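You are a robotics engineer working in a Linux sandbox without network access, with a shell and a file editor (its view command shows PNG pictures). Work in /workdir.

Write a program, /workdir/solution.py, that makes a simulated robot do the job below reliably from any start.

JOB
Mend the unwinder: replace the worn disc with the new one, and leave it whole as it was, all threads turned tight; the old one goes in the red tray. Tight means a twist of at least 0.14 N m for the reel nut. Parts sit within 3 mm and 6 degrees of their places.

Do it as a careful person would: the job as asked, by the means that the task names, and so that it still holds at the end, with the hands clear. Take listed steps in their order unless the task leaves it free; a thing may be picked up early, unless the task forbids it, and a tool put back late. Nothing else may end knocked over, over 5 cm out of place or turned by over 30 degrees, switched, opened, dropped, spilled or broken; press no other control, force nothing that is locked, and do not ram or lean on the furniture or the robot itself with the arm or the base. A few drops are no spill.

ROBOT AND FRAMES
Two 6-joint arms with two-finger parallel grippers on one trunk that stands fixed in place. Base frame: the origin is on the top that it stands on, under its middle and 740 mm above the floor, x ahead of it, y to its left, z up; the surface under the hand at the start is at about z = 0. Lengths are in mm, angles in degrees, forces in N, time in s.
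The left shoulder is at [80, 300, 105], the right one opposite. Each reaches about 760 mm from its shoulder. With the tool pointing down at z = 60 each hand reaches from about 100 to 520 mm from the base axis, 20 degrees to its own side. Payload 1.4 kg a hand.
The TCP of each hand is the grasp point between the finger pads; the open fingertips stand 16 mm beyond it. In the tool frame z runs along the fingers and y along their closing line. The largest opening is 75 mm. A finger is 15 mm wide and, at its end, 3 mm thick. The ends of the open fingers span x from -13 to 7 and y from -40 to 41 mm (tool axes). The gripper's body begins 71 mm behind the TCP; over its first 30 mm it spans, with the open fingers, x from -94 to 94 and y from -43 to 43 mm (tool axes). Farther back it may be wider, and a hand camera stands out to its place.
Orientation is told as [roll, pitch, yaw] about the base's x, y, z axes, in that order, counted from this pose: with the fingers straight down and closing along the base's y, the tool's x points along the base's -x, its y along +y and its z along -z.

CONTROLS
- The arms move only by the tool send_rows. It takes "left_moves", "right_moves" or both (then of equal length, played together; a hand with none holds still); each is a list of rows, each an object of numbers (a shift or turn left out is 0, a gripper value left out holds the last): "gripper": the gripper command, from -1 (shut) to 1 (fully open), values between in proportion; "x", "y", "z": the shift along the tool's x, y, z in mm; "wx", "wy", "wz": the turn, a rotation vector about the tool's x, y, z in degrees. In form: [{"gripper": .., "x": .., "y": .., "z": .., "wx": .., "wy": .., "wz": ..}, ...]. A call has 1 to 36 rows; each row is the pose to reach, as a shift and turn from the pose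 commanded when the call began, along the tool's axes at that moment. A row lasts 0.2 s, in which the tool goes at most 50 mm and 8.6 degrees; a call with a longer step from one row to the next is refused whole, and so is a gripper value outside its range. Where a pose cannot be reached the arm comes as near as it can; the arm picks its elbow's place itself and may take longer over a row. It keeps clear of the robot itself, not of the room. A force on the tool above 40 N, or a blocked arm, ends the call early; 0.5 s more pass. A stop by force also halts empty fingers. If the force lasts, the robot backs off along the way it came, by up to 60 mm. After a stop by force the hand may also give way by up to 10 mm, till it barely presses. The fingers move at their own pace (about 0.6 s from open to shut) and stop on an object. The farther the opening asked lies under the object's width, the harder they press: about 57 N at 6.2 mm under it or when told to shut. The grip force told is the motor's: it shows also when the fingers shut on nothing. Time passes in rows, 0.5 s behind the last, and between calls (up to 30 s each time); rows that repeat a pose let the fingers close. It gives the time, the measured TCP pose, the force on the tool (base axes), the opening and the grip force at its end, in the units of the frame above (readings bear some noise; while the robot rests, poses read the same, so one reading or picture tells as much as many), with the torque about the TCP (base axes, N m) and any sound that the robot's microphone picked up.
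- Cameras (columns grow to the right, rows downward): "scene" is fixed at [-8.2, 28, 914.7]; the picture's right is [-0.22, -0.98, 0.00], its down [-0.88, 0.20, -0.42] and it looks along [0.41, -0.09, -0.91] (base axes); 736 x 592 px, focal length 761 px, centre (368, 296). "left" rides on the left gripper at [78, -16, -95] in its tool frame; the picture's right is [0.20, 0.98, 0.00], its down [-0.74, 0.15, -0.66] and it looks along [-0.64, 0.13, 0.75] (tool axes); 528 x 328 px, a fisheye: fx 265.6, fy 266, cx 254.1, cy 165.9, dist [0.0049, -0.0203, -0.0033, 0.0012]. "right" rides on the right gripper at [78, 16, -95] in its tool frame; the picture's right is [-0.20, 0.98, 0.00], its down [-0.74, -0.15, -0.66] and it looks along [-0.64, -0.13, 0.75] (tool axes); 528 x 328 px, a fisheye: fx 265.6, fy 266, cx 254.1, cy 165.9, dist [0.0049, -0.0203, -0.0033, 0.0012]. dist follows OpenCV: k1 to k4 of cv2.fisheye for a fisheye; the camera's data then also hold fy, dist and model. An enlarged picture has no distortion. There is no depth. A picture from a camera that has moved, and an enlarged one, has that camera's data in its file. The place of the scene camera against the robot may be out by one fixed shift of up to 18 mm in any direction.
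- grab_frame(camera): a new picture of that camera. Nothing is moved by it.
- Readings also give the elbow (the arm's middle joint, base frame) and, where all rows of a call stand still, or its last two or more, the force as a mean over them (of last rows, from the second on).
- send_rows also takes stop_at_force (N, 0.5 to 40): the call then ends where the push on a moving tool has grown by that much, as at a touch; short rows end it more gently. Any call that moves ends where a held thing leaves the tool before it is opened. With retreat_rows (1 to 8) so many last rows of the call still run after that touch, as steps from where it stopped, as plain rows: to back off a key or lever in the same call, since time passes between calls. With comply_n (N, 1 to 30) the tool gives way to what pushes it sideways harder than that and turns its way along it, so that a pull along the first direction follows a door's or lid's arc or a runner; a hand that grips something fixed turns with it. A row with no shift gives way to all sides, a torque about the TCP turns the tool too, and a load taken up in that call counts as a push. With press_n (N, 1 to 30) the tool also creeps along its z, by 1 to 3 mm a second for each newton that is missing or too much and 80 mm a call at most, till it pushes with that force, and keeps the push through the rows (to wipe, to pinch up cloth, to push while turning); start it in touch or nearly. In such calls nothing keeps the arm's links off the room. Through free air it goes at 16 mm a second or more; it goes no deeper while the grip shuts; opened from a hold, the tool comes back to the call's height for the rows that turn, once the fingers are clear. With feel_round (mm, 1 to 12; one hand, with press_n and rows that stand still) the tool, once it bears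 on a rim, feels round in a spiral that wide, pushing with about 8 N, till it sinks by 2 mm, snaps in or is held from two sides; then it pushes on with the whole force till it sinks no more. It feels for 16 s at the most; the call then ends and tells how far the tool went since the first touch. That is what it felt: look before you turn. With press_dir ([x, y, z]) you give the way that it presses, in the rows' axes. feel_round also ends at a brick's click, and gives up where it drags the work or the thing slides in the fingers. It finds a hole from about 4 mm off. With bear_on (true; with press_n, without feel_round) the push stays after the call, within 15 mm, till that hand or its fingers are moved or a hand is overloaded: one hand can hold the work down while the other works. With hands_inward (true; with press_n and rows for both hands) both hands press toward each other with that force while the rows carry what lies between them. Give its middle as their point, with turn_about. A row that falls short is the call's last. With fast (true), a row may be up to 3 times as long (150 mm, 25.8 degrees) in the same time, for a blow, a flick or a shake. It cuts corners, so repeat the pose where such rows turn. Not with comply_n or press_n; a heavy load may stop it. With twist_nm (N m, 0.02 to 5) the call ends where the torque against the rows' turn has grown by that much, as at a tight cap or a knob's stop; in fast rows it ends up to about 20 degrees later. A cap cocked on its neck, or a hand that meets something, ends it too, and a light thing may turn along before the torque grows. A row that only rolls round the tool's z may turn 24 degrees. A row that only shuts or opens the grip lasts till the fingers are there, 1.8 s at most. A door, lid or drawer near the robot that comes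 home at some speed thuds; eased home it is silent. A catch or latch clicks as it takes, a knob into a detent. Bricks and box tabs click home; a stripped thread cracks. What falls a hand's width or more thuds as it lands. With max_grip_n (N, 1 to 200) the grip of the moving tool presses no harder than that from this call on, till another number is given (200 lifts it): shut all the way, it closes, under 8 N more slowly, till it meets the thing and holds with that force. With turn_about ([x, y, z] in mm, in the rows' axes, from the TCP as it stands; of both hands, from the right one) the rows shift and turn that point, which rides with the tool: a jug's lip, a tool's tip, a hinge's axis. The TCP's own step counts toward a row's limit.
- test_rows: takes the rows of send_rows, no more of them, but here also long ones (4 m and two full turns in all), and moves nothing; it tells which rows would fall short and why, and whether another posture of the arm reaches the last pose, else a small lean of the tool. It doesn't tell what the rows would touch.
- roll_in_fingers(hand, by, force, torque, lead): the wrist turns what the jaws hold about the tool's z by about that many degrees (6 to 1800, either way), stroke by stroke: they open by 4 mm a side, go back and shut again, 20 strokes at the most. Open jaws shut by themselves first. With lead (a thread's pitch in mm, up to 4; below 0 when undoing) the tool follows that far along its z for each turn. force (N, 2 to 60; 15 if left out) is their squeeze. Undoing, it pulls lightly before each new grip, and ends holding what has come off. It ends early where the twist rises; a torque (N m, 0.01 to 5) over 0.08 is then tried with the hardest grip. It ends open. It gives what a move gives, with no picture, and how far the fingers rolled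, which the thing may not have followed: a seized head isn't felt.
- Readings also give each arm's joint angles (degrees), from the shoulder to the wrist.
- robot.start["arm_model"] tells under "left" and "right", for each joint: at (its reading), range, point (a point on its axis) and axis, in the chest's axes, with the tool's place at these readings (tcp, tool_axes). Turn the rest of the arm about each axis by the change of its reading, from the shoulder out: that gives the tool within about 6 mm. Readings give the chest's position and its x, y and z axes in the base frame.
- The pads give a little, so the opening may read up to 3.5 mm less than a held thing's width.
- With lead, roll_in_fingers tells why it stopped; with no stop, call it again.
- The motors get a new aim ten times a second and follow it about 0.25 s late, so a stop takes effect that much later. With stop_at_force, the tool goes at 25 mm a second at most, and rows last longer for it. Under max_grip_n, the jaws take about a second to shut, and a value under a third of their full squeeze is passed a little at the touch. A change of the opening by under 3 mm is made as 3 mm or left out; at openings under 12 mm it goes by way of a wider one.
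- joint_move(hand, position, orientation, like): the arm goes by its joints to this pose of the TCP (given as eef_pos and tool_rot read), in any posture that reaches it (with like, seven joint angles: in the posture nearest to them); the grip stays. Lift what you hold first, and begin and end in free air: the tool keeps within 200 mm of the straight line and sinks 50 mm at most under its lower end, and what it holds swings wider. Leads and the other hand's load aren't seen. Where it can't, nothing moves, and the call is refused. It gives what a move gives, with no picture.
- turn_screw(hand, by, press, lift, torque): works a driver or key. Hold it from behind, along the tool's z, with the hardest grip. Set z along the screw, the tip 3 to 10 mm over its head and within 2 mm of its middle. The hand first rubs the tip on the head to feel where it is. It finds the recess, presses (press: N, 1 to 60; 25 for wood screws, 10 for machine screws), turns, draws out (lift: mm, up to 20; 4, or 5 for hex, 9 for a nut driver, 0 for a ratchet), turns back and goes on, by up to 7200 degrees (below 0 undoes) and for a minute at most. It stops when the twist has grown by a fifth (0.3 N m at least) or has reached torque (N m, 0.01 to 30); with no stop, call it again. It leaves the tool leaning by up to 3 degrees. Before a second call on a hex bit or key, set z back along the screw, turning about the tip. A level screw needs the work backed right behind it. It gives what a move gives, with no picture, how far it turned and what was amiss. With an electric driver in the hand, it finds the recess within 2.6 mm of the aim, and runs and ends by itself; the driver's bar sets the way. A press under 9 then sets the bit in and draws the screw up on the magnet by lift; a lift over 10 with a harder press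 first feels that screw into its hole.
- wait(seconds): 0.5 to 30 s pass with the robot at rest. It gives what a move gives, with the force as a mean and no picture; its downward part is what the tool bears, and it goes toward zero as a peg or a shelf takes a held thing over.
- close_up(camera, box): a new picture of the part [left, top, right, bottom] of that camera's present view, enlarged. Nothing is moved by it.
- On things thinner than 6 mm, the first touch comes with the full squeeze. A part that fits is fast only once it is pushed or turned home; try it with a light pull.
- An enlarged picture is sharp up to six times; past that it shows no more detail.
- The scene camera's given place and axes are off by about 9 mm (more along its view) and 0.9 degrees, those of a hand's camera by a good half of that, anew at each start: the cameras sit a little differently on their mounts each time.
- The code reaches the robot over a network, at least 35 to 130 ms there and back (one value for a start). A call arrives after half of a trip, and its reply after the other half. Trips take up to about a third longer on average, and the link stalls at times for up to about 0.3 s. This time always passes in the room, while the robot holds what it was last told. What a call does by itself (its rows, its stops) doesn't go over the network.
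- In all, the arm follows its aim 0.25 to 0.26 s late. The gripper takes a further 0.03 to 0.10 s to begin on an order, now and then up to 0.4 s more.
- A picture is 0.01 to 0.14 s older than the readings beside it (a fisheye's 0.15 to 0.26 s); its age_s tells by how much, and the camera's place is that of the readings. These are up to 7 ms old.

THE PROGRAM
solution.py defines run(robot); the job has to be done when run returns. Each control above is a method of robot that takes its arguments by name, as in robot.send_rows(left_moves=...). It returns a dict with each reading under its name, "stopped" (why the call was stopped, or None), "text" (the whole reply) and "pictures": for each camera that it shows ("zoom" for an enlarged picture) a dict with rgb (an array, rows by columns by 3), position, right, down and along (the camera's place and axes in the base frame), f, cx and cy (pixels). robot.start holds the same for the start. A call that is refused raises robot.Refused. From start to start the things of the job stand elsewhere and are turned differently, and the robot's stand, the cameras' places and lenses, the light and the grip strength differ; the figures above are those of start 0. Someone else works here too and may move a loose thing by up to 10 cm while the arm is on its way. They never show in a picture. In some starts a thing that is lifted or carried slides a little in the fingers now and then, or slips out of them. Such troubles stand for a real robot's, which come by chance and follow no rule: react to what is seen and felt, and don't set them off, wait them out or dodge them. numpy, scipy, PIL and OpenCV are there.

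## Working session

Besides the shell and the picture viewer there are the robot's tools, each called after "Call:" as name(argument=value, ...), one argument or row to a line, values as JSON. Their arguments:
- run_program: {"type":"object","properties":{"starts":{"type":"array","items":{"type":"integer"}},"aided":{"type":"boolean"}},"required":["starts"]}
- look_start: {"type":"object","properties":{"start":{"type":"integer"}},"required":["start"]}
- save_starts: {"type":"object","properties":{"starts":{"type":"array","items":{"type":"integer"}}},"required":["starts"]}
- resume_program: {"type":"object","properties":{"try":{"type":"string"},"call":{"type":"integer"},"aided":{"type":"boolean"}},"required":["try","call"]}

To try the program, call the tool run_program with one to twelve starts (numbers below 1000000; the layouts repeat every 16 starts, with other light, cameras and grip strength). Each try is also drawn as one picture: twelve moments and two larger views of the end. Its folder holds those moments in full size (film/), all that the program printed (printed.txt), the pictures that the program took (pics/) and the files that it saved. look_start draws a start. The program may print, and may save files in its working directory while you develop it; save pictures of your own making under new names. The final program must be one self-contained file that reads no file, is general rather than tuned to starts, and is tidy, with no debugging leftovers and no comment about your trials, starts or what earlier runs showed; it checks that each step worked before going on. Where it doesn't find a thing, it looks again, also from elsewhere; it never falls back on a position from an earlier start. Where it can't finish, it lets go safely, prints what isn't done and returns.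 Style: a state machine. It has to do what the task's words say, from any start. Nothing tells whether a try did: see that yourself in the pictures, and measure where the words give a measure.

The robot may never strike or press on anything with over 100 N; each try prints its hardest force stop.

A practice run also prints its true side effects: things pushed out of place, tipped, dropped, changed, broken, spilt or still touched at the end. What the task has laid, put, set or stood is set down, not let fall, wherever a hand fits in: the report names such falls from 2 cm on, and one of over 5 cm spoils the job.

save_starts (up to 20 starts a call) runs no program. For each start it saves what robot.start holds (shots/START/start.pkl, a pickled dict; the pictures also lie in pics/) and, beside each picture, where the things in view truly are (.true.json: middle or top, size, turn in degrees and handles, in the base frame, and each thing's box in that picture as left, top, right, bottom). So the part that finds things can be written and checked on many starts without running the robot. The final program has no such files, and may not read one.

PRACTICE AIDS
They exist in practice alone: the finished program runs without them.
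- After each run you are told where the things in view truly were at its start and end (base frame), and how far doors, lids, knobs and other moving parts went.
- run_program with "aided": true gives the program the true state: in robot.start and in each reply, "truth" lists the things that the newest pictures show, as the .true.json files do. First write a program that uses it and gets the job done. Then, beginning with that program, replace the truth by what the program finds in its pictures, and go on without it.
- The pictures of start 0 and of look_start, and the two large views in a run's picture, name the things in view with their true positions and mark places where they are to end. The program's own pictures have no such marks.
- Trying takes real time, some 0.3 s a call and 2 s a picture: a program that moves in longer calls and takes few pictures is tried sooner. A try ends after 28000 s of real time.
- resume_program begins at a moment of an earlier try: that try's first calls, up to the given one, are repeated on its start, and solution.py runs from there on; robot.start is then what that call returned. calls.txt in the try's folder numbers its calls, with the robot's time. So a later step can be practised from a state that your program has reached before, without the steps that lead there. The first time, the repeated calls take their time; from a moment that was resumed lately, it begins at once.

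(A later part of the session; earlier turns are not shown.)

Call:
run_program(
  starts=[112,113,114,115,116,117,118,119,120,121,122,123],
)

```text
start 112: the program ran to its end; ended at 1401 s after 1050 calls; force stops 0; side effects: none; picture: runs/037_start112/film.png
truly, at the start (base frame, mm): unwinder base middle [370.0, 29.0, 59.0], turned -66.0 degrees; new disc middle [352.0, 233.0, 21.0], turned 79.0 degrees; string reel middle [370.0, 29.0, 70.0], turned -66.0 degrees; centring bush middle [370.0, 29.0, 93.0], turned -66.0 degrees; reel nut middle [370.0, 29.0, 112.0], turned -66.0 degrees; worn disc middle [370.0, 29.0, 35.0], turned -66.0 degrees; red tray top [337.0, -252.0, 4.0], turned 79.0 degrees; spares board middle [352.0, 233.0, 8.0], turned -101.0 degrees; red tray middle [337.0, -252.0, 15.0], turned -101.0 degrees; towel middle [355.0, 529.0, 22.0], its own corners [[264.0, 512.0, 4.0], [318.0, 578.0, 4.0], [304.0, 613.0, 13.0], [484.0, 438.0, 10.0]], 25% lying open; red t-shirt middle [367.0, -594.0, 32.0], its own corners (two of the hem, then the upper outer ends) [[446.0, -590.0, 1.0], [374.0, -598.0, 1.0], [318.0, -496.0, 1.0], [422.0, -671.0, 1.0]], the middle of its top edge [283.0, -572.0, 5.0], 21% lying open; unwinder leaflet middle [615.0, -23.0, 133.0], turned -88.0 degrees
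truly, at the end (base frame, mm): unwinder base middle [370.0, 29.0, 59.0], turned -66.0 degrees; new disc middle [370.0, 29.0, 35.0], turned 51.0 degrees; reel hub middle [369.0, 30.0, 54.0], turned -68.0 degrees; string reel middle [370.0, 30.0, 70.0], turned -66.0 degrees; centring bush middle [370.0, 30.0, 92.0], turned -68.0 degrees; reel nut middle [370.0, 29.0, 111.0], turned 63.0 degrees; worn disc middle [336.0, -252.0, 9.0], turned -135.0 degrees; red tray top [337.0, -251.0, 4.0], turned 79.0 degrees; red tray middle [337.0, -251.0, 15.0], turned -101.0 degrees; spares board middle [352.0, 233.0, 8.0], turned -101.0 degrees; towel middle [355.0, 529.0, 22.0], its own corners [[264.0, 512.0, 4.0], [318.0, 578.0, 4.0], [304.0, 613.0, 13.0], [484.0, 438.0, 10.0]], 25% lying open; red t-shirt middle [367.0, -594.0, 32.0], its own corners (two of the hem, then the upper outer ends) [[446.0, -590.0, 1.0], [374.0, -598.0, 1.0], [318.0, -496.0, 1.0], [422.0, -671.0, 1.0]], the middle of its top edge [283.0, -572.0, 5.0], 21% lying open
The unwinder is mended, its nut is done up to 0.26 N m and the worn disc is in the red tray.

start 113: the program ran to its end; ended at 1222 s after 851 calls; force stops 0; side effects: none; picture: runs/037_start113/film.png
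truly, at the start (base frame, mm): unwinder base middle [290.0, 98.0, 59.0], turned -118.0 degrees; new disc middle [422.0, 391.0, 21.0], turned 92.0 degrees; string reel middle [290.0, 98.0, 70.0], turned -118.0 degrees; centring bush middle [290.0, 98.0, 93.0], turned -118.0 degrees; reel nut middle [290.0, 98.0, 112.0], turned -118.0 degrees; red tray top [377.0, -103.0, 4.0], turned 116.0 degrees; spares board middle [422.0, 391.0, 8.0], turned -88.0 degrees; red t-shirt middle [417.0, -444.0, 32.0], its own corners (two of the hem, then the upper outer ends) [[496.0, -440.0, 1.0], [424.0, -448.0, 1.0], [368.0, -346.0, 1.0], [472.0, -521.0, 1.0]], the middle of its top edge [333.0, -422.0, 5.0], 21% lying open; red tray middle [377.0, -103.0, 15.0], turned -64.0 degrees; unwinder leaflet middle [624.0, 126.0, 133.0], turned -86.0 degrees; towel middle [405.0, 679.0, 22.0], its own corners [[314.0, 662.0, 4.0], [368.0, 728.0, 4.0], [354.0, 763.0, 13.0], [534.0, 588.0, 10.0]], 25% lying open
truly, at the end (base frame, mm): unwinder base middle [290.0, 98.0, 59.0], turned -118.0 degrees; new disc middle [291.0, 98.0, 35.0], turned 29.0 degrees; reel hub middle [290.0, 98.0, 54.0], turned -119.0 degrees; string reel middle [291.0, 98.0, 70.0], turned -118.0 degrees; centring bush middle [290.0, 98.0, 92.0], turned -116.0 degrees; reel nut middle [290.0, 98.0, 111.0], turned -21.0 degrees; worn disc middle [374.0, -105.0, 9.0], turned -147.0 degrees; red tray top [379.0, -102.0, 4.0], turned 116.0 degrees; red t-shirt middle [417.0, -444.0, 32.0], its own corners (two of the hem, then the upper outer ends) [[496.0, -440.0, 1.0], [424.0, -448.0, 1.0], [368.0, -346.0, 1.0], [472.0, -521.0, 1.0]], the middle of its top edge [333.0, -422.0, 5.0], 21% lying open; spares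 board middle [422.0, 391.0, 8.0], turned -88.0 degrees; red tray middle [379.0, -102.0, 15.0], turned -64.0 degrees; towel middle [405.0, 679.0, 22.0], its own corners [[314.0, 662.0, 4.0], [368.0, 728.0, 4.0], [354.0, 763.0, 13.0], [534.0, 588.0, 10.0]], 25% lying open; unwinder leaflet middle [624.0, 126.0, 133.0], turned -86.0 degrees
The unwinder is mended, its nut is done up to 0.26 N m and the worn disc is in the red tray.

start 114: the program ran to its end; ended at 1371 s after 957 calls; force stops 0; side effects: none; picture: runs/037_start114/film.png
truly, at the start (base frame, mm): unwinder base middle [293.0, 83.0, 59.0], turned -143.0 degrees; new disc middle [386.0, 301.0, 21.0], turned 107.0 degrees; string reel middle [293.0, 83.0, 70.0], turned -143.0 degrees; centring bush middle [293.0, 83.0, 93.0], turned -143.0 degrees; reel nut middle [293.0, 83.0, 112.0], turned -143.0 degrees; red tray top [388.0, -259.0, 4.0], turned 83.0 degrees; spares board middle [386.0, 301.0, 8.0], turned -73.0 degrees; red tray middle [388.0, -259.0, 15.0], turned -97.0 degrees; red t-shirt middle [367.0, -544.0, 32.0], its own corners (two of the hem, then the upper outer ends) [[446.0, -540.0, 1.0], [374.0, -548.0, 1.0], [318.0, -446.0, 1.0], [422.0, -621.0, 1.0]], the middle of its top edge [283.0, -522.0, 5.0], 21% lying open; towel middle [355.0, 579.0, 22.0], its own corners [[264.0, 562.0, 4.0], [318.0, 628.0, 4.0], [304.0, 663.0, 13.0], [484.0, 488.0, 10.0]], 25% lying open; unwinder leaflet middle [595.0, 12.0, 133.0], turned -90.0 degrees
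truly, at the end (base frame, mm): unwinder base middle [293.0, 83.0, 59.0], turned -143.0 degrees; new disc middle [293.0, 83.0, 35.0], turned 66.0 degrees; reel hub middle [292.0, 83.0, 54.0], turned -145.0 degrees; string reel middle [293.0, 83.0, 70.0], turned -144.0 degrees; centring bush middle [292.0, 83.0, 92.0], turned -145.0 degrees; reel nut middle [293.0, 83.0, 111.0], turned -27.0 degrees; worn disc middle [386.0, -260.0, 9.0], turned 149.0 degrees; red tray top [388.0, -259.0, 4.0], turned 83.0 degrees; spares board middle [386.0, 301.0, 8.0], turned -73.0 degrees; red tray middle [388.0, -259.0, 15.0], turned -97.0 degrees; red t-shirt middle [367.0, -544.0, 32.0], its own corners (two of the hem, then the upper outer ends) [[446.0, -540.0, 1.0], [374.0, -548.0, 1.0], [318.0, -446.0, 1.0], [422.0, -621.0, 1.0]], the middle of its top edge [283.0, -522.0, 5.0], 21% lying open; towel middle [355.0, 579.0, 22.0], its own corners [[264.0, 562.0, 4.0], [318.0, 628.0, 4.0], [304.0, 663.0, 13.0], [484.0, 488.0, 10.0]], 25% lying open
The unwinder is mended, its nut is done up to 0.25 N m and the worn disc is in the red tray.

start 115: the program ran to its end; ended at 1265 s after 853 calls; force stops 0; side effects: none; picture: runs/037_start115/film.png
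truly, at the start (base frame, mm): unwinder base middle [297.0, -123.0, 59.0], turned -79.0 degrees; new disc middle [303.0, 182.0, 21.0], turned 66.0 degrees; string reel middle [297.0, -123.0, 70.0], turned -79.0 degrees; centring bush middle [297.0, -123.0, 93.0], turned -79.0 degrees; reel nut middle [297.0, -123.0, 112.0], turned -79.0 degrees; red tray top [290.0, -332.0, 4.0], turned 66.0 degrees; red tray middle [290.0, -332.0, 15.0], turned -114.0 degrees; spares board middle [303.0, 182.0, 8.0], turned -114.0 degrees; towel middle [305.0, 479.0, 22.0], its own corners [[214.0, 462.0, 4.0], [268.0, 528.0, 4.0], [254.0, 563.0, 13.0], [434.0, 388.0, 10.0]], 25% lying open; unwinder leaflet middle [520.0, -76.0, 133.0], turned -89.0 degrees; red t-shirt middle [317.0, -644.0, 32.0], its own corners (two of the hem, then the upper outer ends) [[396.0, -640.0, 1.0], [324.0, -648.0, 1.0], [268.0, -546.0, 1.0], [372.0, -721.0, 1.0]], the middle of its top edge [233.0, -622.0, 5.0], 21% lying open
truly, at the end (base frame, mm): unwinder base middle [297.0, -123.0, 59.0], turned -79.0 degrees; new disc middle [297.0, -123.0, 34.0], turned 11.0 degrees; string reel middle [298.0, -123.0, 70.0], turned -79.0 degrees; centring bush middle [297.0, -124.0, 92.0], turned -79.0 degrees; reel nut middle [297.0, -123.0, 111.0], turned 22.0 degrees; worn disc middle [299.0, -339.0, 9.0], turned -129.0 degrees; red tray top [290.0, -332.0, 4.0], turned 66.0 degrees; red tray middle [290.0, -332.0, 15.0], turned -114.0 degrees; towel middle [305.0, 479.0, 22.0], its own corners [[214.0, 462.0, 4.0], [268.0, 528.0, 4.0], [254.0, 563.0, 13.0], [434.0, 388.0, 10.0]], 25% lying open; spares board middle [303.0, 182.0, 8.0], turned -114.0 degrees; red t-shirt middle [317.0, -644.0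, 32.0], its own corners (two of the hem, then the upper outer ends) [[396.0, -640.0, 1.0], [324.0, -648.0, 1.0], [268.0, -546.0, 1.0], [372.0, -721.0, 1.0]], the middle of its top edge [233.0, -622.0, 5.0], 21% lying open; unwinder leaflet middle [520.0, -76.0, 133.0], turned -89.0 degrees
The unwinder is mended, its nut is done up to 0.26 N m and the worn disc is in the red tray.

start 116: the program ran to its end; ended at 1402 s after 1017 calls; force stops 0; side effects: none; picture: runs/037_start116/film.png
truly, at the start (base frame, mm): unwinder base middle [303.0, -49.0, 59.0], turned -152.0 degrees; new disc middle [470.0, 254.0, 21.0], turned 79.0 degrees; string reel middle [303.0, -49.0, 70.0], turned -152.0 degrees; centring bush middle [303.0, -49.0, 93.0], turned -152.0 degrees; reel nut middle [303.0, -49.0, 112.0], turned -152.0 degrees; red tray top [378.0, -255.0, 4.0], turned 114.0 degrees; red tray middle [378.0, -255.0, 15.0], turned -66.0 degrees; spares board middle [470.0, 254.0, 8.0], turned -101.0 degrees; towel middle [405.0, 529.0, 22.0], its own corners [[314.0, 512.0, 4.0], [368.0, 578.0, 4.0], [354.0, 613.0, 13.0], [534.0, 438.0, 10.0]], 25% lying open; unwinder leaflet middle [643.0, -114.0, 133.0], turned -92.0 degrees; red t-shirt middle [417.0, -594.0, 32.0], its own corners (two of the hem, then the upper outer ends) [[496.0, -590.0, 1.0], [424.0, -598.0, 1.0], [368.0, -496.0, 1.0], [472.0, -671.0, 1.0]], the middle of its top edge [333.0, -572.0, 5.0], 21% lying open
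truly, at the end (base frame, mm): unwinder base middle [303.0, -49.0, 59.0], turned -152.0 degrees; new disc middle [303.0, -49.0, 34.0], turned -2.0 degrees; string reel middle [303.0, -50.0, 70.0], turned -151.0 degrees; centring bush middle [303.0, -50.0, 92.0], turned -152.0 degrees; reel nut middle [303.0, -49.0, 111.0], turned -5.0 degrees; worn disc middle [379.0, -260.0, 9.0], turned 172.0 degrees; red tray top [378.0, -255.0, 4.0], turned 114.0 degrees; red tray middle [378.0, -255.0, 15.0], turned -66.0 degrees; spares board middle [470.0, 254.0, 8.0], turned -101.0 degrees; towel middle [405.0, 529.0, 22.0], its own corners [[314.0, 512.0, 4.0], [368.0, 578.0, 4.0], [354.0, 613.0, 13.0], [534.0, 438.0, 10.0]], 25% lying open; red t-shirt middle [417.0, -594.0, 32.0], its own corners (two of the hem, then the upper outer ends) [[496.0, -590.0, 1.0], [424.0, -598.0, 1.0], [368.0, -496.0, 1.0], [472.0, -671.0, 1.0]], the middle of its top edge [333.0, -572.0, 5.0], 21% lying open; unwinder leaflet middle [643.0, -114.0, 133.0], turned -92.0 degrees
The unwinder is mended, its nut is done up to 0.28 N m and the worn disc is in the red tray.

start 117: the program ran to its end; ended at 1318 s after 938 calls; force stops 0; side effects: none; picture: runs/037_start117/film.png
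truly, at the start (base frame, mm): unwinder base middle [351.0, -148.0, 59.0], turned -73.0 degrees; new disc middle [358.0, 78.0, 21.0], turned 101.0 degrees; string reel middle [351.0, -148.0, 70.0], turned -73.0 degrees; centring bush middle [351.0, -148.0, 93.0], turned -73.0 degrees; reel nut middle [351.0, -148.0, 112.0], turned -73.0 degrees; red tray top [311.0, -410.0, 4.0], turned 70.0 degrees; towel middle [305.0, 379.0, 22.0], its own corners [[214.0, 362.0, 4.0], [268.0, 428.0, 4.0], [254.0, 463.0, 13.0], [434.0, 288.0, 10.0]], 25% lying open; unwinder leaflet middle [557.0, -260.0, 133.0], turned -87.0 degrees; red tray middle [311.0, -410.0, 15.0], turned -110.0 degrees; spares board middle [358.0, 78.0, 8.0], turned -79.0 degrees
truly, at the end (base frame, mm): unwinder base middle [351.0, -148.0, 59.0], turned -73.0 degrees; new disc middle [351.0, -148.0, 35.0], turned 69.0 degrees; string reel middle [352.0, -148.0, 70.0], turned -74.0 degrees; centring bush middle [351.0, -148.0, 92.0], turned -74.0 degrees; reel nut middle [351.0, -148.0, 111.0], turned 31.0 degrees; worn disc middle [314.0, -413.0, 9.0], turned -132.0 degrees; red tray top [311.0, -410.0, 4.0], turned 70.0 degrees; towel middle [305.0, 379.0, 22.0], its own corners [[214.0, 362.0, 4.0], [268.0, 428.0, 4.0], [254.0, 463.0, 13.0], [434.0, 288.0, 10.0]], 25% lying open; red tray middle [311.0, -410.0, 15.0], turned -110.0 degrees; unwinder leaflet middle [557.0, -260.0, 133.0], turned -87.0 degrees; spares board middle [358.0, 78.0, 8.0], turned -79.0 degrees; red t-shirt middle [317.0, -744.0, 32.0], its own corners (two of the hem, then the upper outer ends) [[396.0, -740.0, 1.0], [324.0, -748.0, 1.0], [268.0, -646.0, 1.0], [372.0, -821.0, 1.0]], the middle of its top edge [233.0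, -722.0, 5.0], 21% lying open
Trouble: the reel hub is not to be seen from close by.
The unwinder is mended, its nut is done up to 0.26 N m and the worn disc is in the red tray.

start 118: the program ran to its end; ended at 1392 s after 913 calls; force stops 0; side effects: none; picture: runs/037_start118/film.png
truly, at the start (base frame, mm): unwinder base middle [250.0, -79.0, 59.0], turned -53.0 degrees; new disc middle [291.0, 127.0, 21.0], turned 63.0 degrees; string reel middle [250.0, -79.0, 70.0], turned -53.0 degrees; centring bush middle [250.0, -79.0, 93.0], turned -53.0 degrees; reel nut middle [250.0, -79.0, 112.0], turned -53.0 degrees; red tray top [324.0, -407.0, 4.0], turned 118.0 degrees; towel middle [355.0, 429.0, 22.0], its own corners [[264.0, 412.0, 4.0], [318.0, 478.0, 4.0], [304.0, 513.0, 13.0], [484.0, 338.0, 10.0]], 25% lying open; red tray middle [324.0, -407.0, 15.0], turned -62.0 degrees; spares board middle [291.0, 127.0, 8.0], turned -117.0 degrees; unwinder leaflet middle [580.0, -102.0, 133.0], turned -97.0 degrees; red t-shirt middle [367.0, -694.0, 32.0], its own corners (two of the hem, then the upper outer ends) [[446.0, -690.0, 1.0], [374.0, -698.0, 1.0], [318.0, -596.0, 1.0], [422.0, -771.0, 1.0]], the middle of its top edge [283.0, -672.0, 5.0], 21% lying open
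truly, at the end (base frame, mm): unwinder base middle [250.0, -79.0, 59.0], turned -53.0 degrees; new disc middle [250.0, -79.0, 34.0], turned 16.0 degrees; string reel middle [251.0, -78.0, 70.0], turned -54.0 degrees; centring bush middle [250.0, -79.0, 92.0], turned -21.0 degrees; reel nut middle [250.0, -79.0, 111.0], turned 55.0 degrees; worn disc middle [323.0, -409.0, 9.0], turned -131.0 degrees; red tray top [324.0, -407.0, 4.0], turned 118.0 degrees; red tray middle [324.0, -407.0, 15.0], turned -62.0 degrees; towel middle [355.0, 429.0, 22.0], its own corners [[264.0, 412.0, 4.0], [318.0, 478.0, 4.0], [304.0, 513.0, 13.0], [484.0, 338.0, 10.0]], 25% lying open; spares board middle [291.0, 127.0, 8.0], turned -117.0 degrees; unwinder leaflet middle [580.0, -102.0, 133.0], turned -97.0 degrees; red t-shirt middle [367.0, -694.0, 32.0], its own corners (two of the hem, then the upper outer ends) [[446.0, -690.0, 1.0], [374.0, -698.0, 1.0], [318.0, -596.0, 1.0], [422.0, -771.0, 1.0]], the middle of its top edge [283.0, -672.0, 5.0], 21% lying open
Trouble: the centring bush is not to be seen from close by.
Trouble: the centring bush is not where it was.
The unwinder is mended, its nut is done up to 0.25 N m and the worn disc is in the red tray.

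start 119: the program ran to its end; ended at 1459 s after 1065 calls; force stops 0; side effects: none; picture: runs/037_start119/film.png
truly, at the start (base frame, mm): unwinder base middle [387.0, -72.0, 59.0], turned -135.0 degrees; new disc middle [362.0, 196.0, 21.0], turned 126.0 degrees; string reel middle [387.0, -72.0, 70.0], turned -135.0 degrees; centring bush middle [387.0, -72.0, 93.0], turned -135.0 degrees; reel nut middle [387.0, -72.0, 112.0], turned -135.0 degrees; red tray top [382.0, -337.0, 4.0], turned 126.0 degrees; red tray middle [382.0, -337.0, 15.0], turned -54.0 degrees; spares board middle [362.0, 196.0, 8.0], turned -54.0 degrees; towel middle [355.0, 479.0, 22.0], its own corners [[264.0, 462.0, 4.0], [318.0, 528.0, 4.0], [304.0, 563.0, 13.0], [484.0, 388.0, 10.0]], 25% lying open; unwinder leaflet middle [609.0, -60.0, 133.0], turned -92.0 degrees; red t-shirt middle [367.0, -644.0, 32.0], its own corners (two of the hem, then the upper outer ends) [[446.0, -640.0, 1.0], [374.0, -648.0, 1.0], [318.0, -546.0, 1.0], [422.0, -721.0, 1.0]], the middle of its top edge [283.0, -622.0, 5.0], 21% lying open
truly, at the end (base frame, mm): unwinder base middle [387.0, -72.0, 59.0], turned -135.0 degrees; new disc middle [387.0, -71.0, 35.0], turned 75.0 degrees; string reel middle [387.0, -73.0, 70.0], turned 147.0 degrees; centring bush middle [387.0, -72.0, 92.0], turned -137.0 degrees; reel nut middle [387.0, -72.0, 111.0], turned 6.0 degrees; worn disc middle [382.0, -339.0, 9.0], turned -178.0 degrees; red tray top [382.0, -337.0, 4.0], turned 126.0 degrees; red tray middle [382.0, -337.0, 15.0], turned -54.0 degrees; towel middle [355.0, 479.0, 22.0], its own corners [[264.0, 462.0, 4.0], [318.0, 528.0, 4.0], [304.0, 563.0, 13.0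], [484.0, 388.0, 10.0]], 25% lying open; spares board middle [362.0, 196.0, 8.0], turned -54.0 degrees; red t-shirt middle [367.0, -644.0, 32.0], its own corners (two of the hem, then the upper outer ends) [[446.0, -640.0, 1.0], [374.0, -648.0, 1.0], [318.0, -546.0, 1.0], [422.0, -721.0, 1.0]], the middle of its top edge [283.0, -622.0, 5.0], 21% lying open; unwinder leaflet middle [609.0, -60.0, 133.0], turned -92.0 degrees
Trouble: the right arm was stopped: stopped in row 6 (right hand): the held thing left the tool; the commanded pose is now the measured one.
The unwinder is mended, its nut is done up to 0.26 N m and the worn disc is in the red tray.

start 120: the program ran to its end; ended at 1326 s after 877 calls; force stops 0; side effects: none; picture: runs/037_start120/film.png
truly, at the start (base frame, mm): unwinder base middle [224.0, -139.0, 59.0], turned -163.0 degrees; new disc middle [317.0, 64.0, 21.0], turned 83.0 degrees; string reel middle [224.0, -139.0, 70.0], turned -163.0 degrees; centring bush middle [224.0, -139.0, 93.0], turned -163.0 degrees; reel nut middle [224.0, -139.0, 112.0], turned -163.0 degrees; red tray top [360.0, -469.0, 4.0], turned 115.0 degrees; towel middle [355.0, 379.0, 22.0], its own corners [[264.0, 362.0, 4.0], [318.0, 428.0, 4.0], [304.0, 463.0, 13.0], [484.0, 288.0, 10.0]], 25% lying open; red tray middle [360.0, -469.0, 15.0], turned -65.0 degrees; unwinder leaflet middle [621.0, -156.0, 133.0], turned -89.0 degrees; spares board middle [317.0, 64.0, 8.0], turned -97.0 degrees
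truly, at the end (base frame, mm): unwinder base middle [223.0, -139.0, 59.0], turned -163.0 degrees; new disc middle [224.0, -139.0, 34.0], turned 28.0 degrees; string reel middle [223.0, -141.0, 70.0], turned -164.0 degrees; centring bush middle [224.0, -140.0, 92.0], turned -165.0 degrees; reel nut middle [223.0, -139.0, 111.0], turned -69.0 degrees; worn disc middle [358.0, -469.0, 9.0], turned 110.0 degrees; red tray top [359.0, -470.0, 4.0], turned 115.0 degrees; towel middle [355.0, 379.0, 22.0], its own corners [[264.0, 362.0, 4.0], [318.0, 428.0, 4.0], [304.0, 463.0, 13.0], [484.0, 288.0, 10.0]], 25% lying open; red tray middle [359.0, -470.0, 15.0], turned -65.0 degrees; spares board middle [317.0, 64.0, 8.0], turned -97.0 degrees; unwinder leaflet middle [621.0, -156.0, 133.0], turned -89.0 degrees; red t-shirt middle [367.0, -744.0, 32.0], its own corners (two of the hem, then the upper outer ends) [[446.0, -740.0, 1.0], [374.0, -748.0, 1.0], [318.0, -646.0, 1.0], [422.0, -821.0, 1.0]], the middle of its top edge [283.0, -722.0, 5.0], 21% lying open
The unwinder is mended, its nut is done up to 0.26 N m and the worn disc is in the red tray.

start 121: the program ran to its end; ended at 1297 s after 919 calls; force stops 0; side effects: none; picture: runs/037_start121/film.png
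truly, at the start (base frame, mm): unwinder base middle [263.0, 118.0, 59.0], turned -95.0 degrees; new disc middle [430.0, 290.0, 21.0], turned 89.0 degrees; string reel middle [263.0, 118.0, 70.0], turned -95.0 degrees; centring bush middle [263.0, 118.0, 93.0], turned -95.0 degrees; reel nut middle [263.0, 118.0, 112.0], turned -95.0 degrees; worn disc middle [263.0, 118.0, 35.0], turned -95.0 degrees; red tray top [404.0, -227.0, 4.0], turned 111.0 degrees; spares board middle [430.0, 290.0, 8.0], turned -91.0 degrees; red tray middle [404.0, -227.0, 15.0], turned -69.0 degrees; red t-shirt middle [417.0, -544.0, 32.0], its own corners (two of the hem, then the upper outer ends) [[496.0, -540.0, 1.0], [424.0, -548.0, 1.0], [368.0, -446.0, 1.0], [472.0, -621.0, 1.0]], the middle of its top edge [333.0, -522.0, 5.0], 21% lying open; towel middle [405.0, 579.0, 22.0], its own corners [[314.0, 562.0, 4.0], [368.0, 628.0, 4.0], [354.0, 663.0, 13.0], [534.0, 488.0, 10.0]], 25% lying open; unwinder leaflet middle [621.0, -75.0, 133.0], turned -94.0 degrees
truly, at the end (base frame, mm): unwinder base middle [263.0, 119.0, 59.0], turned -95.0 degrees; new disc middle [263.0, 118.0, 34.0], turned 68.0 degrees; reel hub middle [263.0, 119.0, 54.0], turned -98.0 degrees; string reel middle [263.0, 119.0, 70.0], turned -95.0 degrees; centring bush middle [263.0, 118.0, 92.0], turned -95.0 degrees; reel nut middle [263.0, 119.0, 111.0], turned 5.0 degrees; worn disc middle [405.0, -230.0, 9.0], turned -112.0 degrees; red tray top [404.0, -227.0, 4.0], turned 111.0 degrees; red tray middle [404.0, -227.0, 15.0], turned -69.0 degrees; spares board middle [430.0, 290.0, 8.0], turned -91.0 degrees; red t-shirt middle [417.0, -544.0, 32.0], its own corners (two of the hem, then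 the upper outer ends) [[496.0, -540.0, 1.0], [424.0, -548.0, 1.0], [368.0, -446.0, 1.0], [472.0, -621.0, 1.0]], the middle of its top edge [333.0, -522.0, 5.0], 21% lying open; towel middle [405.0, 579.0, 22.0], its own corners [[314.0, 562.0, 4.0], [368.0, 628.0, 4.0], [354.0, 663.0, 13.0], [534.0, 488.0, 10.0]], 25% lying open; unwinder leaflet middle [621.0, -75.0, 133.0], turned -94.0 degrees
The unwinder is mended, its nut is done up to 0.25 N m and the worn disc is in the red tray.

start 122: the program ran to its end; ended at 1225 s after 875 calls; force stops 0; side effects: none; picture: runs/037_start122/film.png
truly, at the start (base frame, mm): unwinder base middle [317.0, 3.0, 59.0], turned -62.0 degrees; new disc middle [240.0, 272.0, 21.0], turned 83.0 degrees; string reel middle [317.0, 3.0, 70.0], turned -62.0 degrees; centring bush middle [317.0, 3.0, 93.0], turned -62.0 degrees; reel nut middle [317.0, 3.0, 112.0], turned -62.0 degrees; red tray top [291.0, -269.0, 4.0], turned 115.0 degrees; red tray middle [291.0, -269.0, 15.0], turned -65.0 degrees; spares board middle [240.0, 272.0, 8.0], turned -97.0 degrees; unwinder leaflet middle [527.0, 37.0, 133.0], turned -90.0 degrees; red t-shirt middle [267.0, -544.0, 32.0], its own corners (two of the hem, then the upper outer ends) [[346.0, -540.0, 1.0], [274.0, -548.0, 1.0], [218.0, -446.0, 1.0], [322.0, -621.0, 1.0]], the middle of its top edge [183.0, -522.0, 5.0], 21% lying open; towel middle [255.0, 579.0, 22.0], its own corners [[164.0, 562.0, 4.0], [218.0, 628.0, 4.0], [204.0, 663.0, 13.0], [384.0, 488.0, 10.0]], 25% lying open
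truly, at the end (base frame, mm): unwinder base middle [317.0, 3.0, 59.0], turned -62.0 degrees; new disc middle [317.0, 3.0, 34.0], turned 3.0 degrees; string reel middle [317.0, 4.0, 70.0], turned -63.0 degrees; centring bush middle [317.0, 3.0, 92.0], turned -61.0 degrees; reel nut middle [317.0, 3.0, 111.0], turned 34.0 degrees; worn disc middle [295.0, -271.0, 9.0], turned -79.0 degrees; red tray top [293.0, -269.0, 4.0], turned 116.0 degrees; red tray middle [293.0, -269.0, 15.0], turned -64.0 degrees; spares board middle [240.0, 272.0, 8.0], turned -97.0 degrees; red t-shirt middle [267.0, -544.0, 32.0], its own corners (two of the hem, then the upper outer ends) [[346.0, -540.0, 1.0], [274.0, -548.0, 1.0], [218.0, -446.0, 1.0], [322.0, -621.0, 1.0]], the middle of its top edge [183.0, -522.0, 5.0], 21% lying open; towel middle [255.0, 579.0, 22.0], its own corners [[164.0, 562.0, 4.0], [218.0, 628.0, 4.0], [204.0, 663.0, 13.0], [384.0, 488.0, 10.0]], 25% lying open; unwinder leaflet middle [527.0, 37.0, 133.0], turned -90.0 degrees
The unwinder is mended, its nut is done up to 0.27 N m and the worn disc is in the red tray.

start 123: the program ran to its end; ended at 1237 s after 881 calls; force stops 0; side effects: none; picture: runs/037_start123/film.png
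truly, at the start (base frame, mm): unwinder base middle [179.0, -97.0, 59.0], turned -98.0 degrees; new disc middle [361.0, 117.0, 21.0], turned 111.0 degrees; string reel middle [179.0, -97.0, 70.0], turned -98.0 degrees; centring bush middle [179.0, -97.0, 93.0], turned -98.0 degrees; reel nut middle [179.0, -97.0, 112.0], turned -98.0 degrees; red tray top [318.0, -360.0, 4.0], turned 123.0 degrees; red tray middle [318.0, -360.0, 15.0], turned -57.0 degrees; towel middle [355.0, 429.0, 22.0], its own corners [[264.0, 412.0, 4.0], [318.0, 478.0, 4.0], [304.0, 513.0, 13.0], [484.0, 338.0, 10.0]], 25% lying open; spares board middle [361.0, 117.0, 8.0], turned -69.0 degrees; unwinder leaflet middle [580.0, -101.0, 133.0], turned -92.0 degrees; red t-shirt middle [367.0, -694.0, 32.0], its own corners (two of the hem, then the upper outer ends) [[446.0, -690.0, 1.0], [374.0, -698.0, 1.0], [318.0, -596.0, 1.0], [422.0, -771.0, 1.0]], the middle of its top edge [283.0, -672.0, 5.0], 21% lying open
truly, at the end (base frame, mm): unwinder base middle [179.0, -97.0, 59.0], turned -98.0 degrees; new disc middle [179.0, -98.0, 34.0], turned 71.0 degrees; string reel middle [179.0, -98.0, 70.0], turned -98.0 degrees; centring bush middle [179.0, -97.0, 92.0], turned -97.0 degrees; reel nut middle [179.0, -97.0, 111.0], turned -2.0 degrees; worn disc middle [316.0, -361.0, 9.0], turned -168.0 degrees; red tray top [318.0, -360.0, 4.0], turned 123.0 degrees; red tray middle [318.0, -360.0, 15.0], turned -57.0 degrees; towel middle [355.0, 429.0, 22.0], its own corners [[264.0, 412.0, 4.0], [318.0, 478.0, 4.0], [304.0, 513.0, 13.0], [484.0, 338.0, 10.0]], 25% lying open; spares board middle [361.0, 117.0, 8.0], turned -69.0 degrees; red t-shirt middle [367.0, -694.0, 32.0],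 its own corners (two of the hem, then the upper outer ends) [[446.0, -690.0, 1.0], [374.0, -698.0, 1.0], [318.0, -596.0, 1.0], [422.0, -771.0, 1.0]], the middle of its top edge [283.0, -672.0, 5.0], 21% lying open; unwinder leaflet middle [580.0, -101.0, 133.0], turned -92.0 degrees
The unwinder is mended, its nut is done up to 0.27 N m and the worn disc is in the red tray.
```

```bash
cd /workdir && cmp solution.py final_v2.py && python -m py_compile solution.py && echo same-and-compiles && wc -l solution.py && grep -nE "open\(|pickle|truth|imwrite|\.save\(|np\.load" solution.py; ls -d runs/037*; for d in runs/037_start*; do echo "== $d"; tail -n 4 $d/printed.txt; done
```

```text
same-and-compiles
2061 solution.py
runs/037_start112
runs/037_start113
runs/037_start114
runs/037_start115
runs/037_start116
runs/037_start117
runs/037_start118
runs/037_start119
runs/037_start120
runs/037_start121
runs/037_start122
runs/037_start123
== runs/037_start112
The unwinder is mended, its nut is done up to 0.26 N m and the worn disc is in the red tray.
== runs/037_start113
The unwinder is mended, its nut is done up to 0.26 N m and the worn disc is in the red tray.
== runs/037_start114
The unwinder is mended, its nut is done up to 0.25 N m and the worn disc is in the red tray.
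== runs/037_start115
The unwinder is mended, its nut is done up to 0.26 N m and the worn disc is in the red tray.
== runs/037_start116
The unwinder is mended, its nut is done up to 0.28 N m and the worn disc is in the red tray.
== runs/037_start117
Trouble: the reel hub is not to be seen from close by.
The unwinder is mended, its nut is done up to 0.26 N m and the worn disc is in the red tray.
== runs/037_start118
Trouble: the centring bush is not to be seen from close by.
Trouble: the centring bush is not where it was.
The unwinder is mended, its nut is done up to 0.25 N m and the worn disc is in the red tray.
== runs/037_start119
Trouble: the right arm was stopped: stopped in row 6 (right hand): the held thing left the tool; the commanded pose is now the measured one.
The unwinder is mended, its nut is done up to 0.26 N m and the worn disc is in the red tray.
== runs/037_start120
The unwinder is mended, its nut is done up to 0.26 N m and the worn disc is in the red tray.
== runs/037_start121
The unwinder is mended, its nut is done up to 0.25 N m and the worn disc is in the red tray.
== runs/037_start122
The unwinder is mended, its nut is done up to 0.27 N m and the worn disc is in the red tray.
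== runs/037_start123
The unwinder is mended, its nut is done up to 0.27 N m and the worn disc is in the red tray.
```

View /workdir/runs/037_start119/film.png

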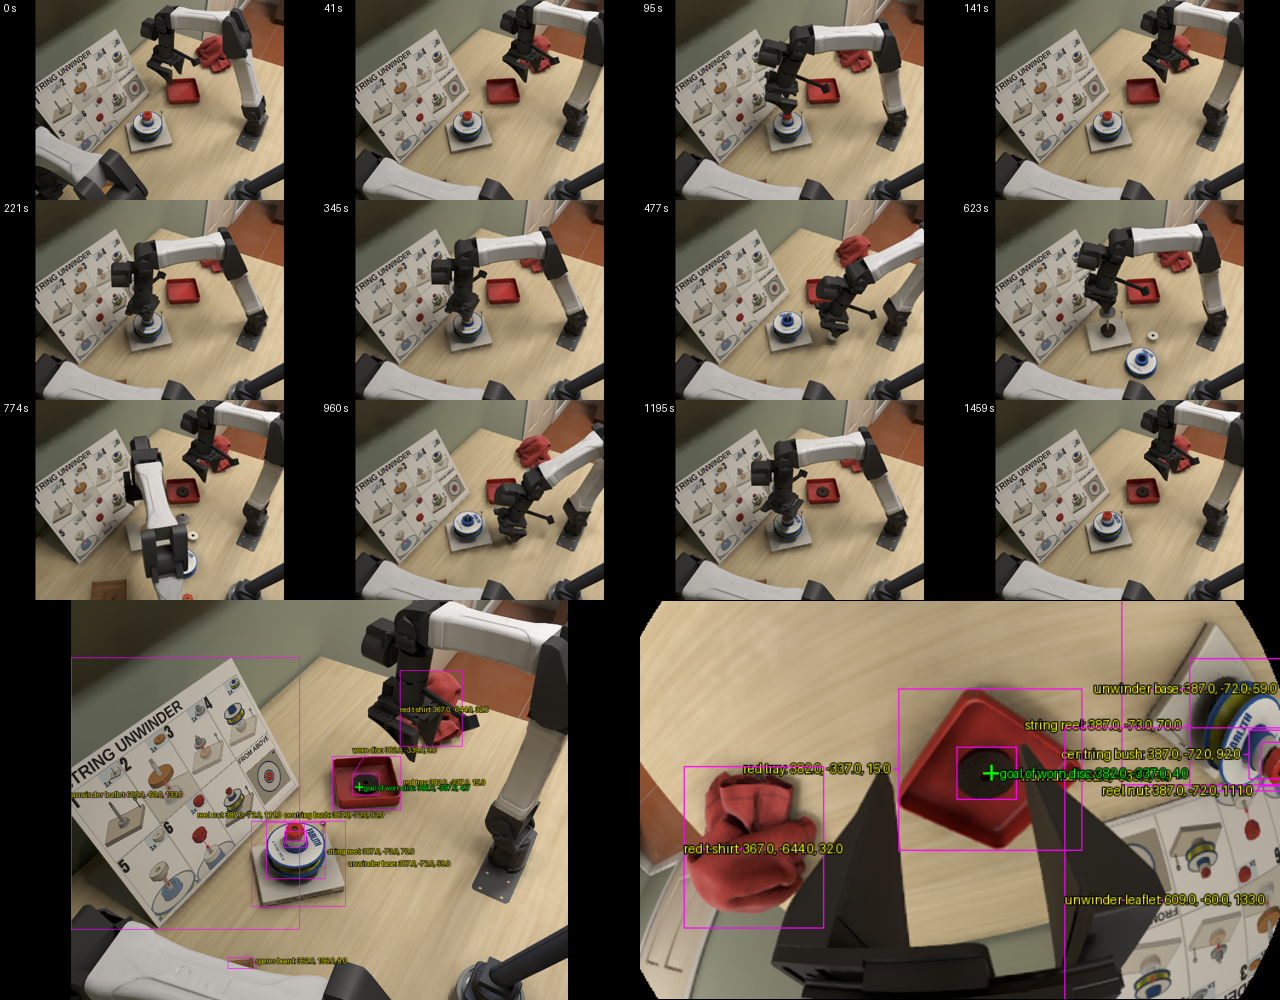

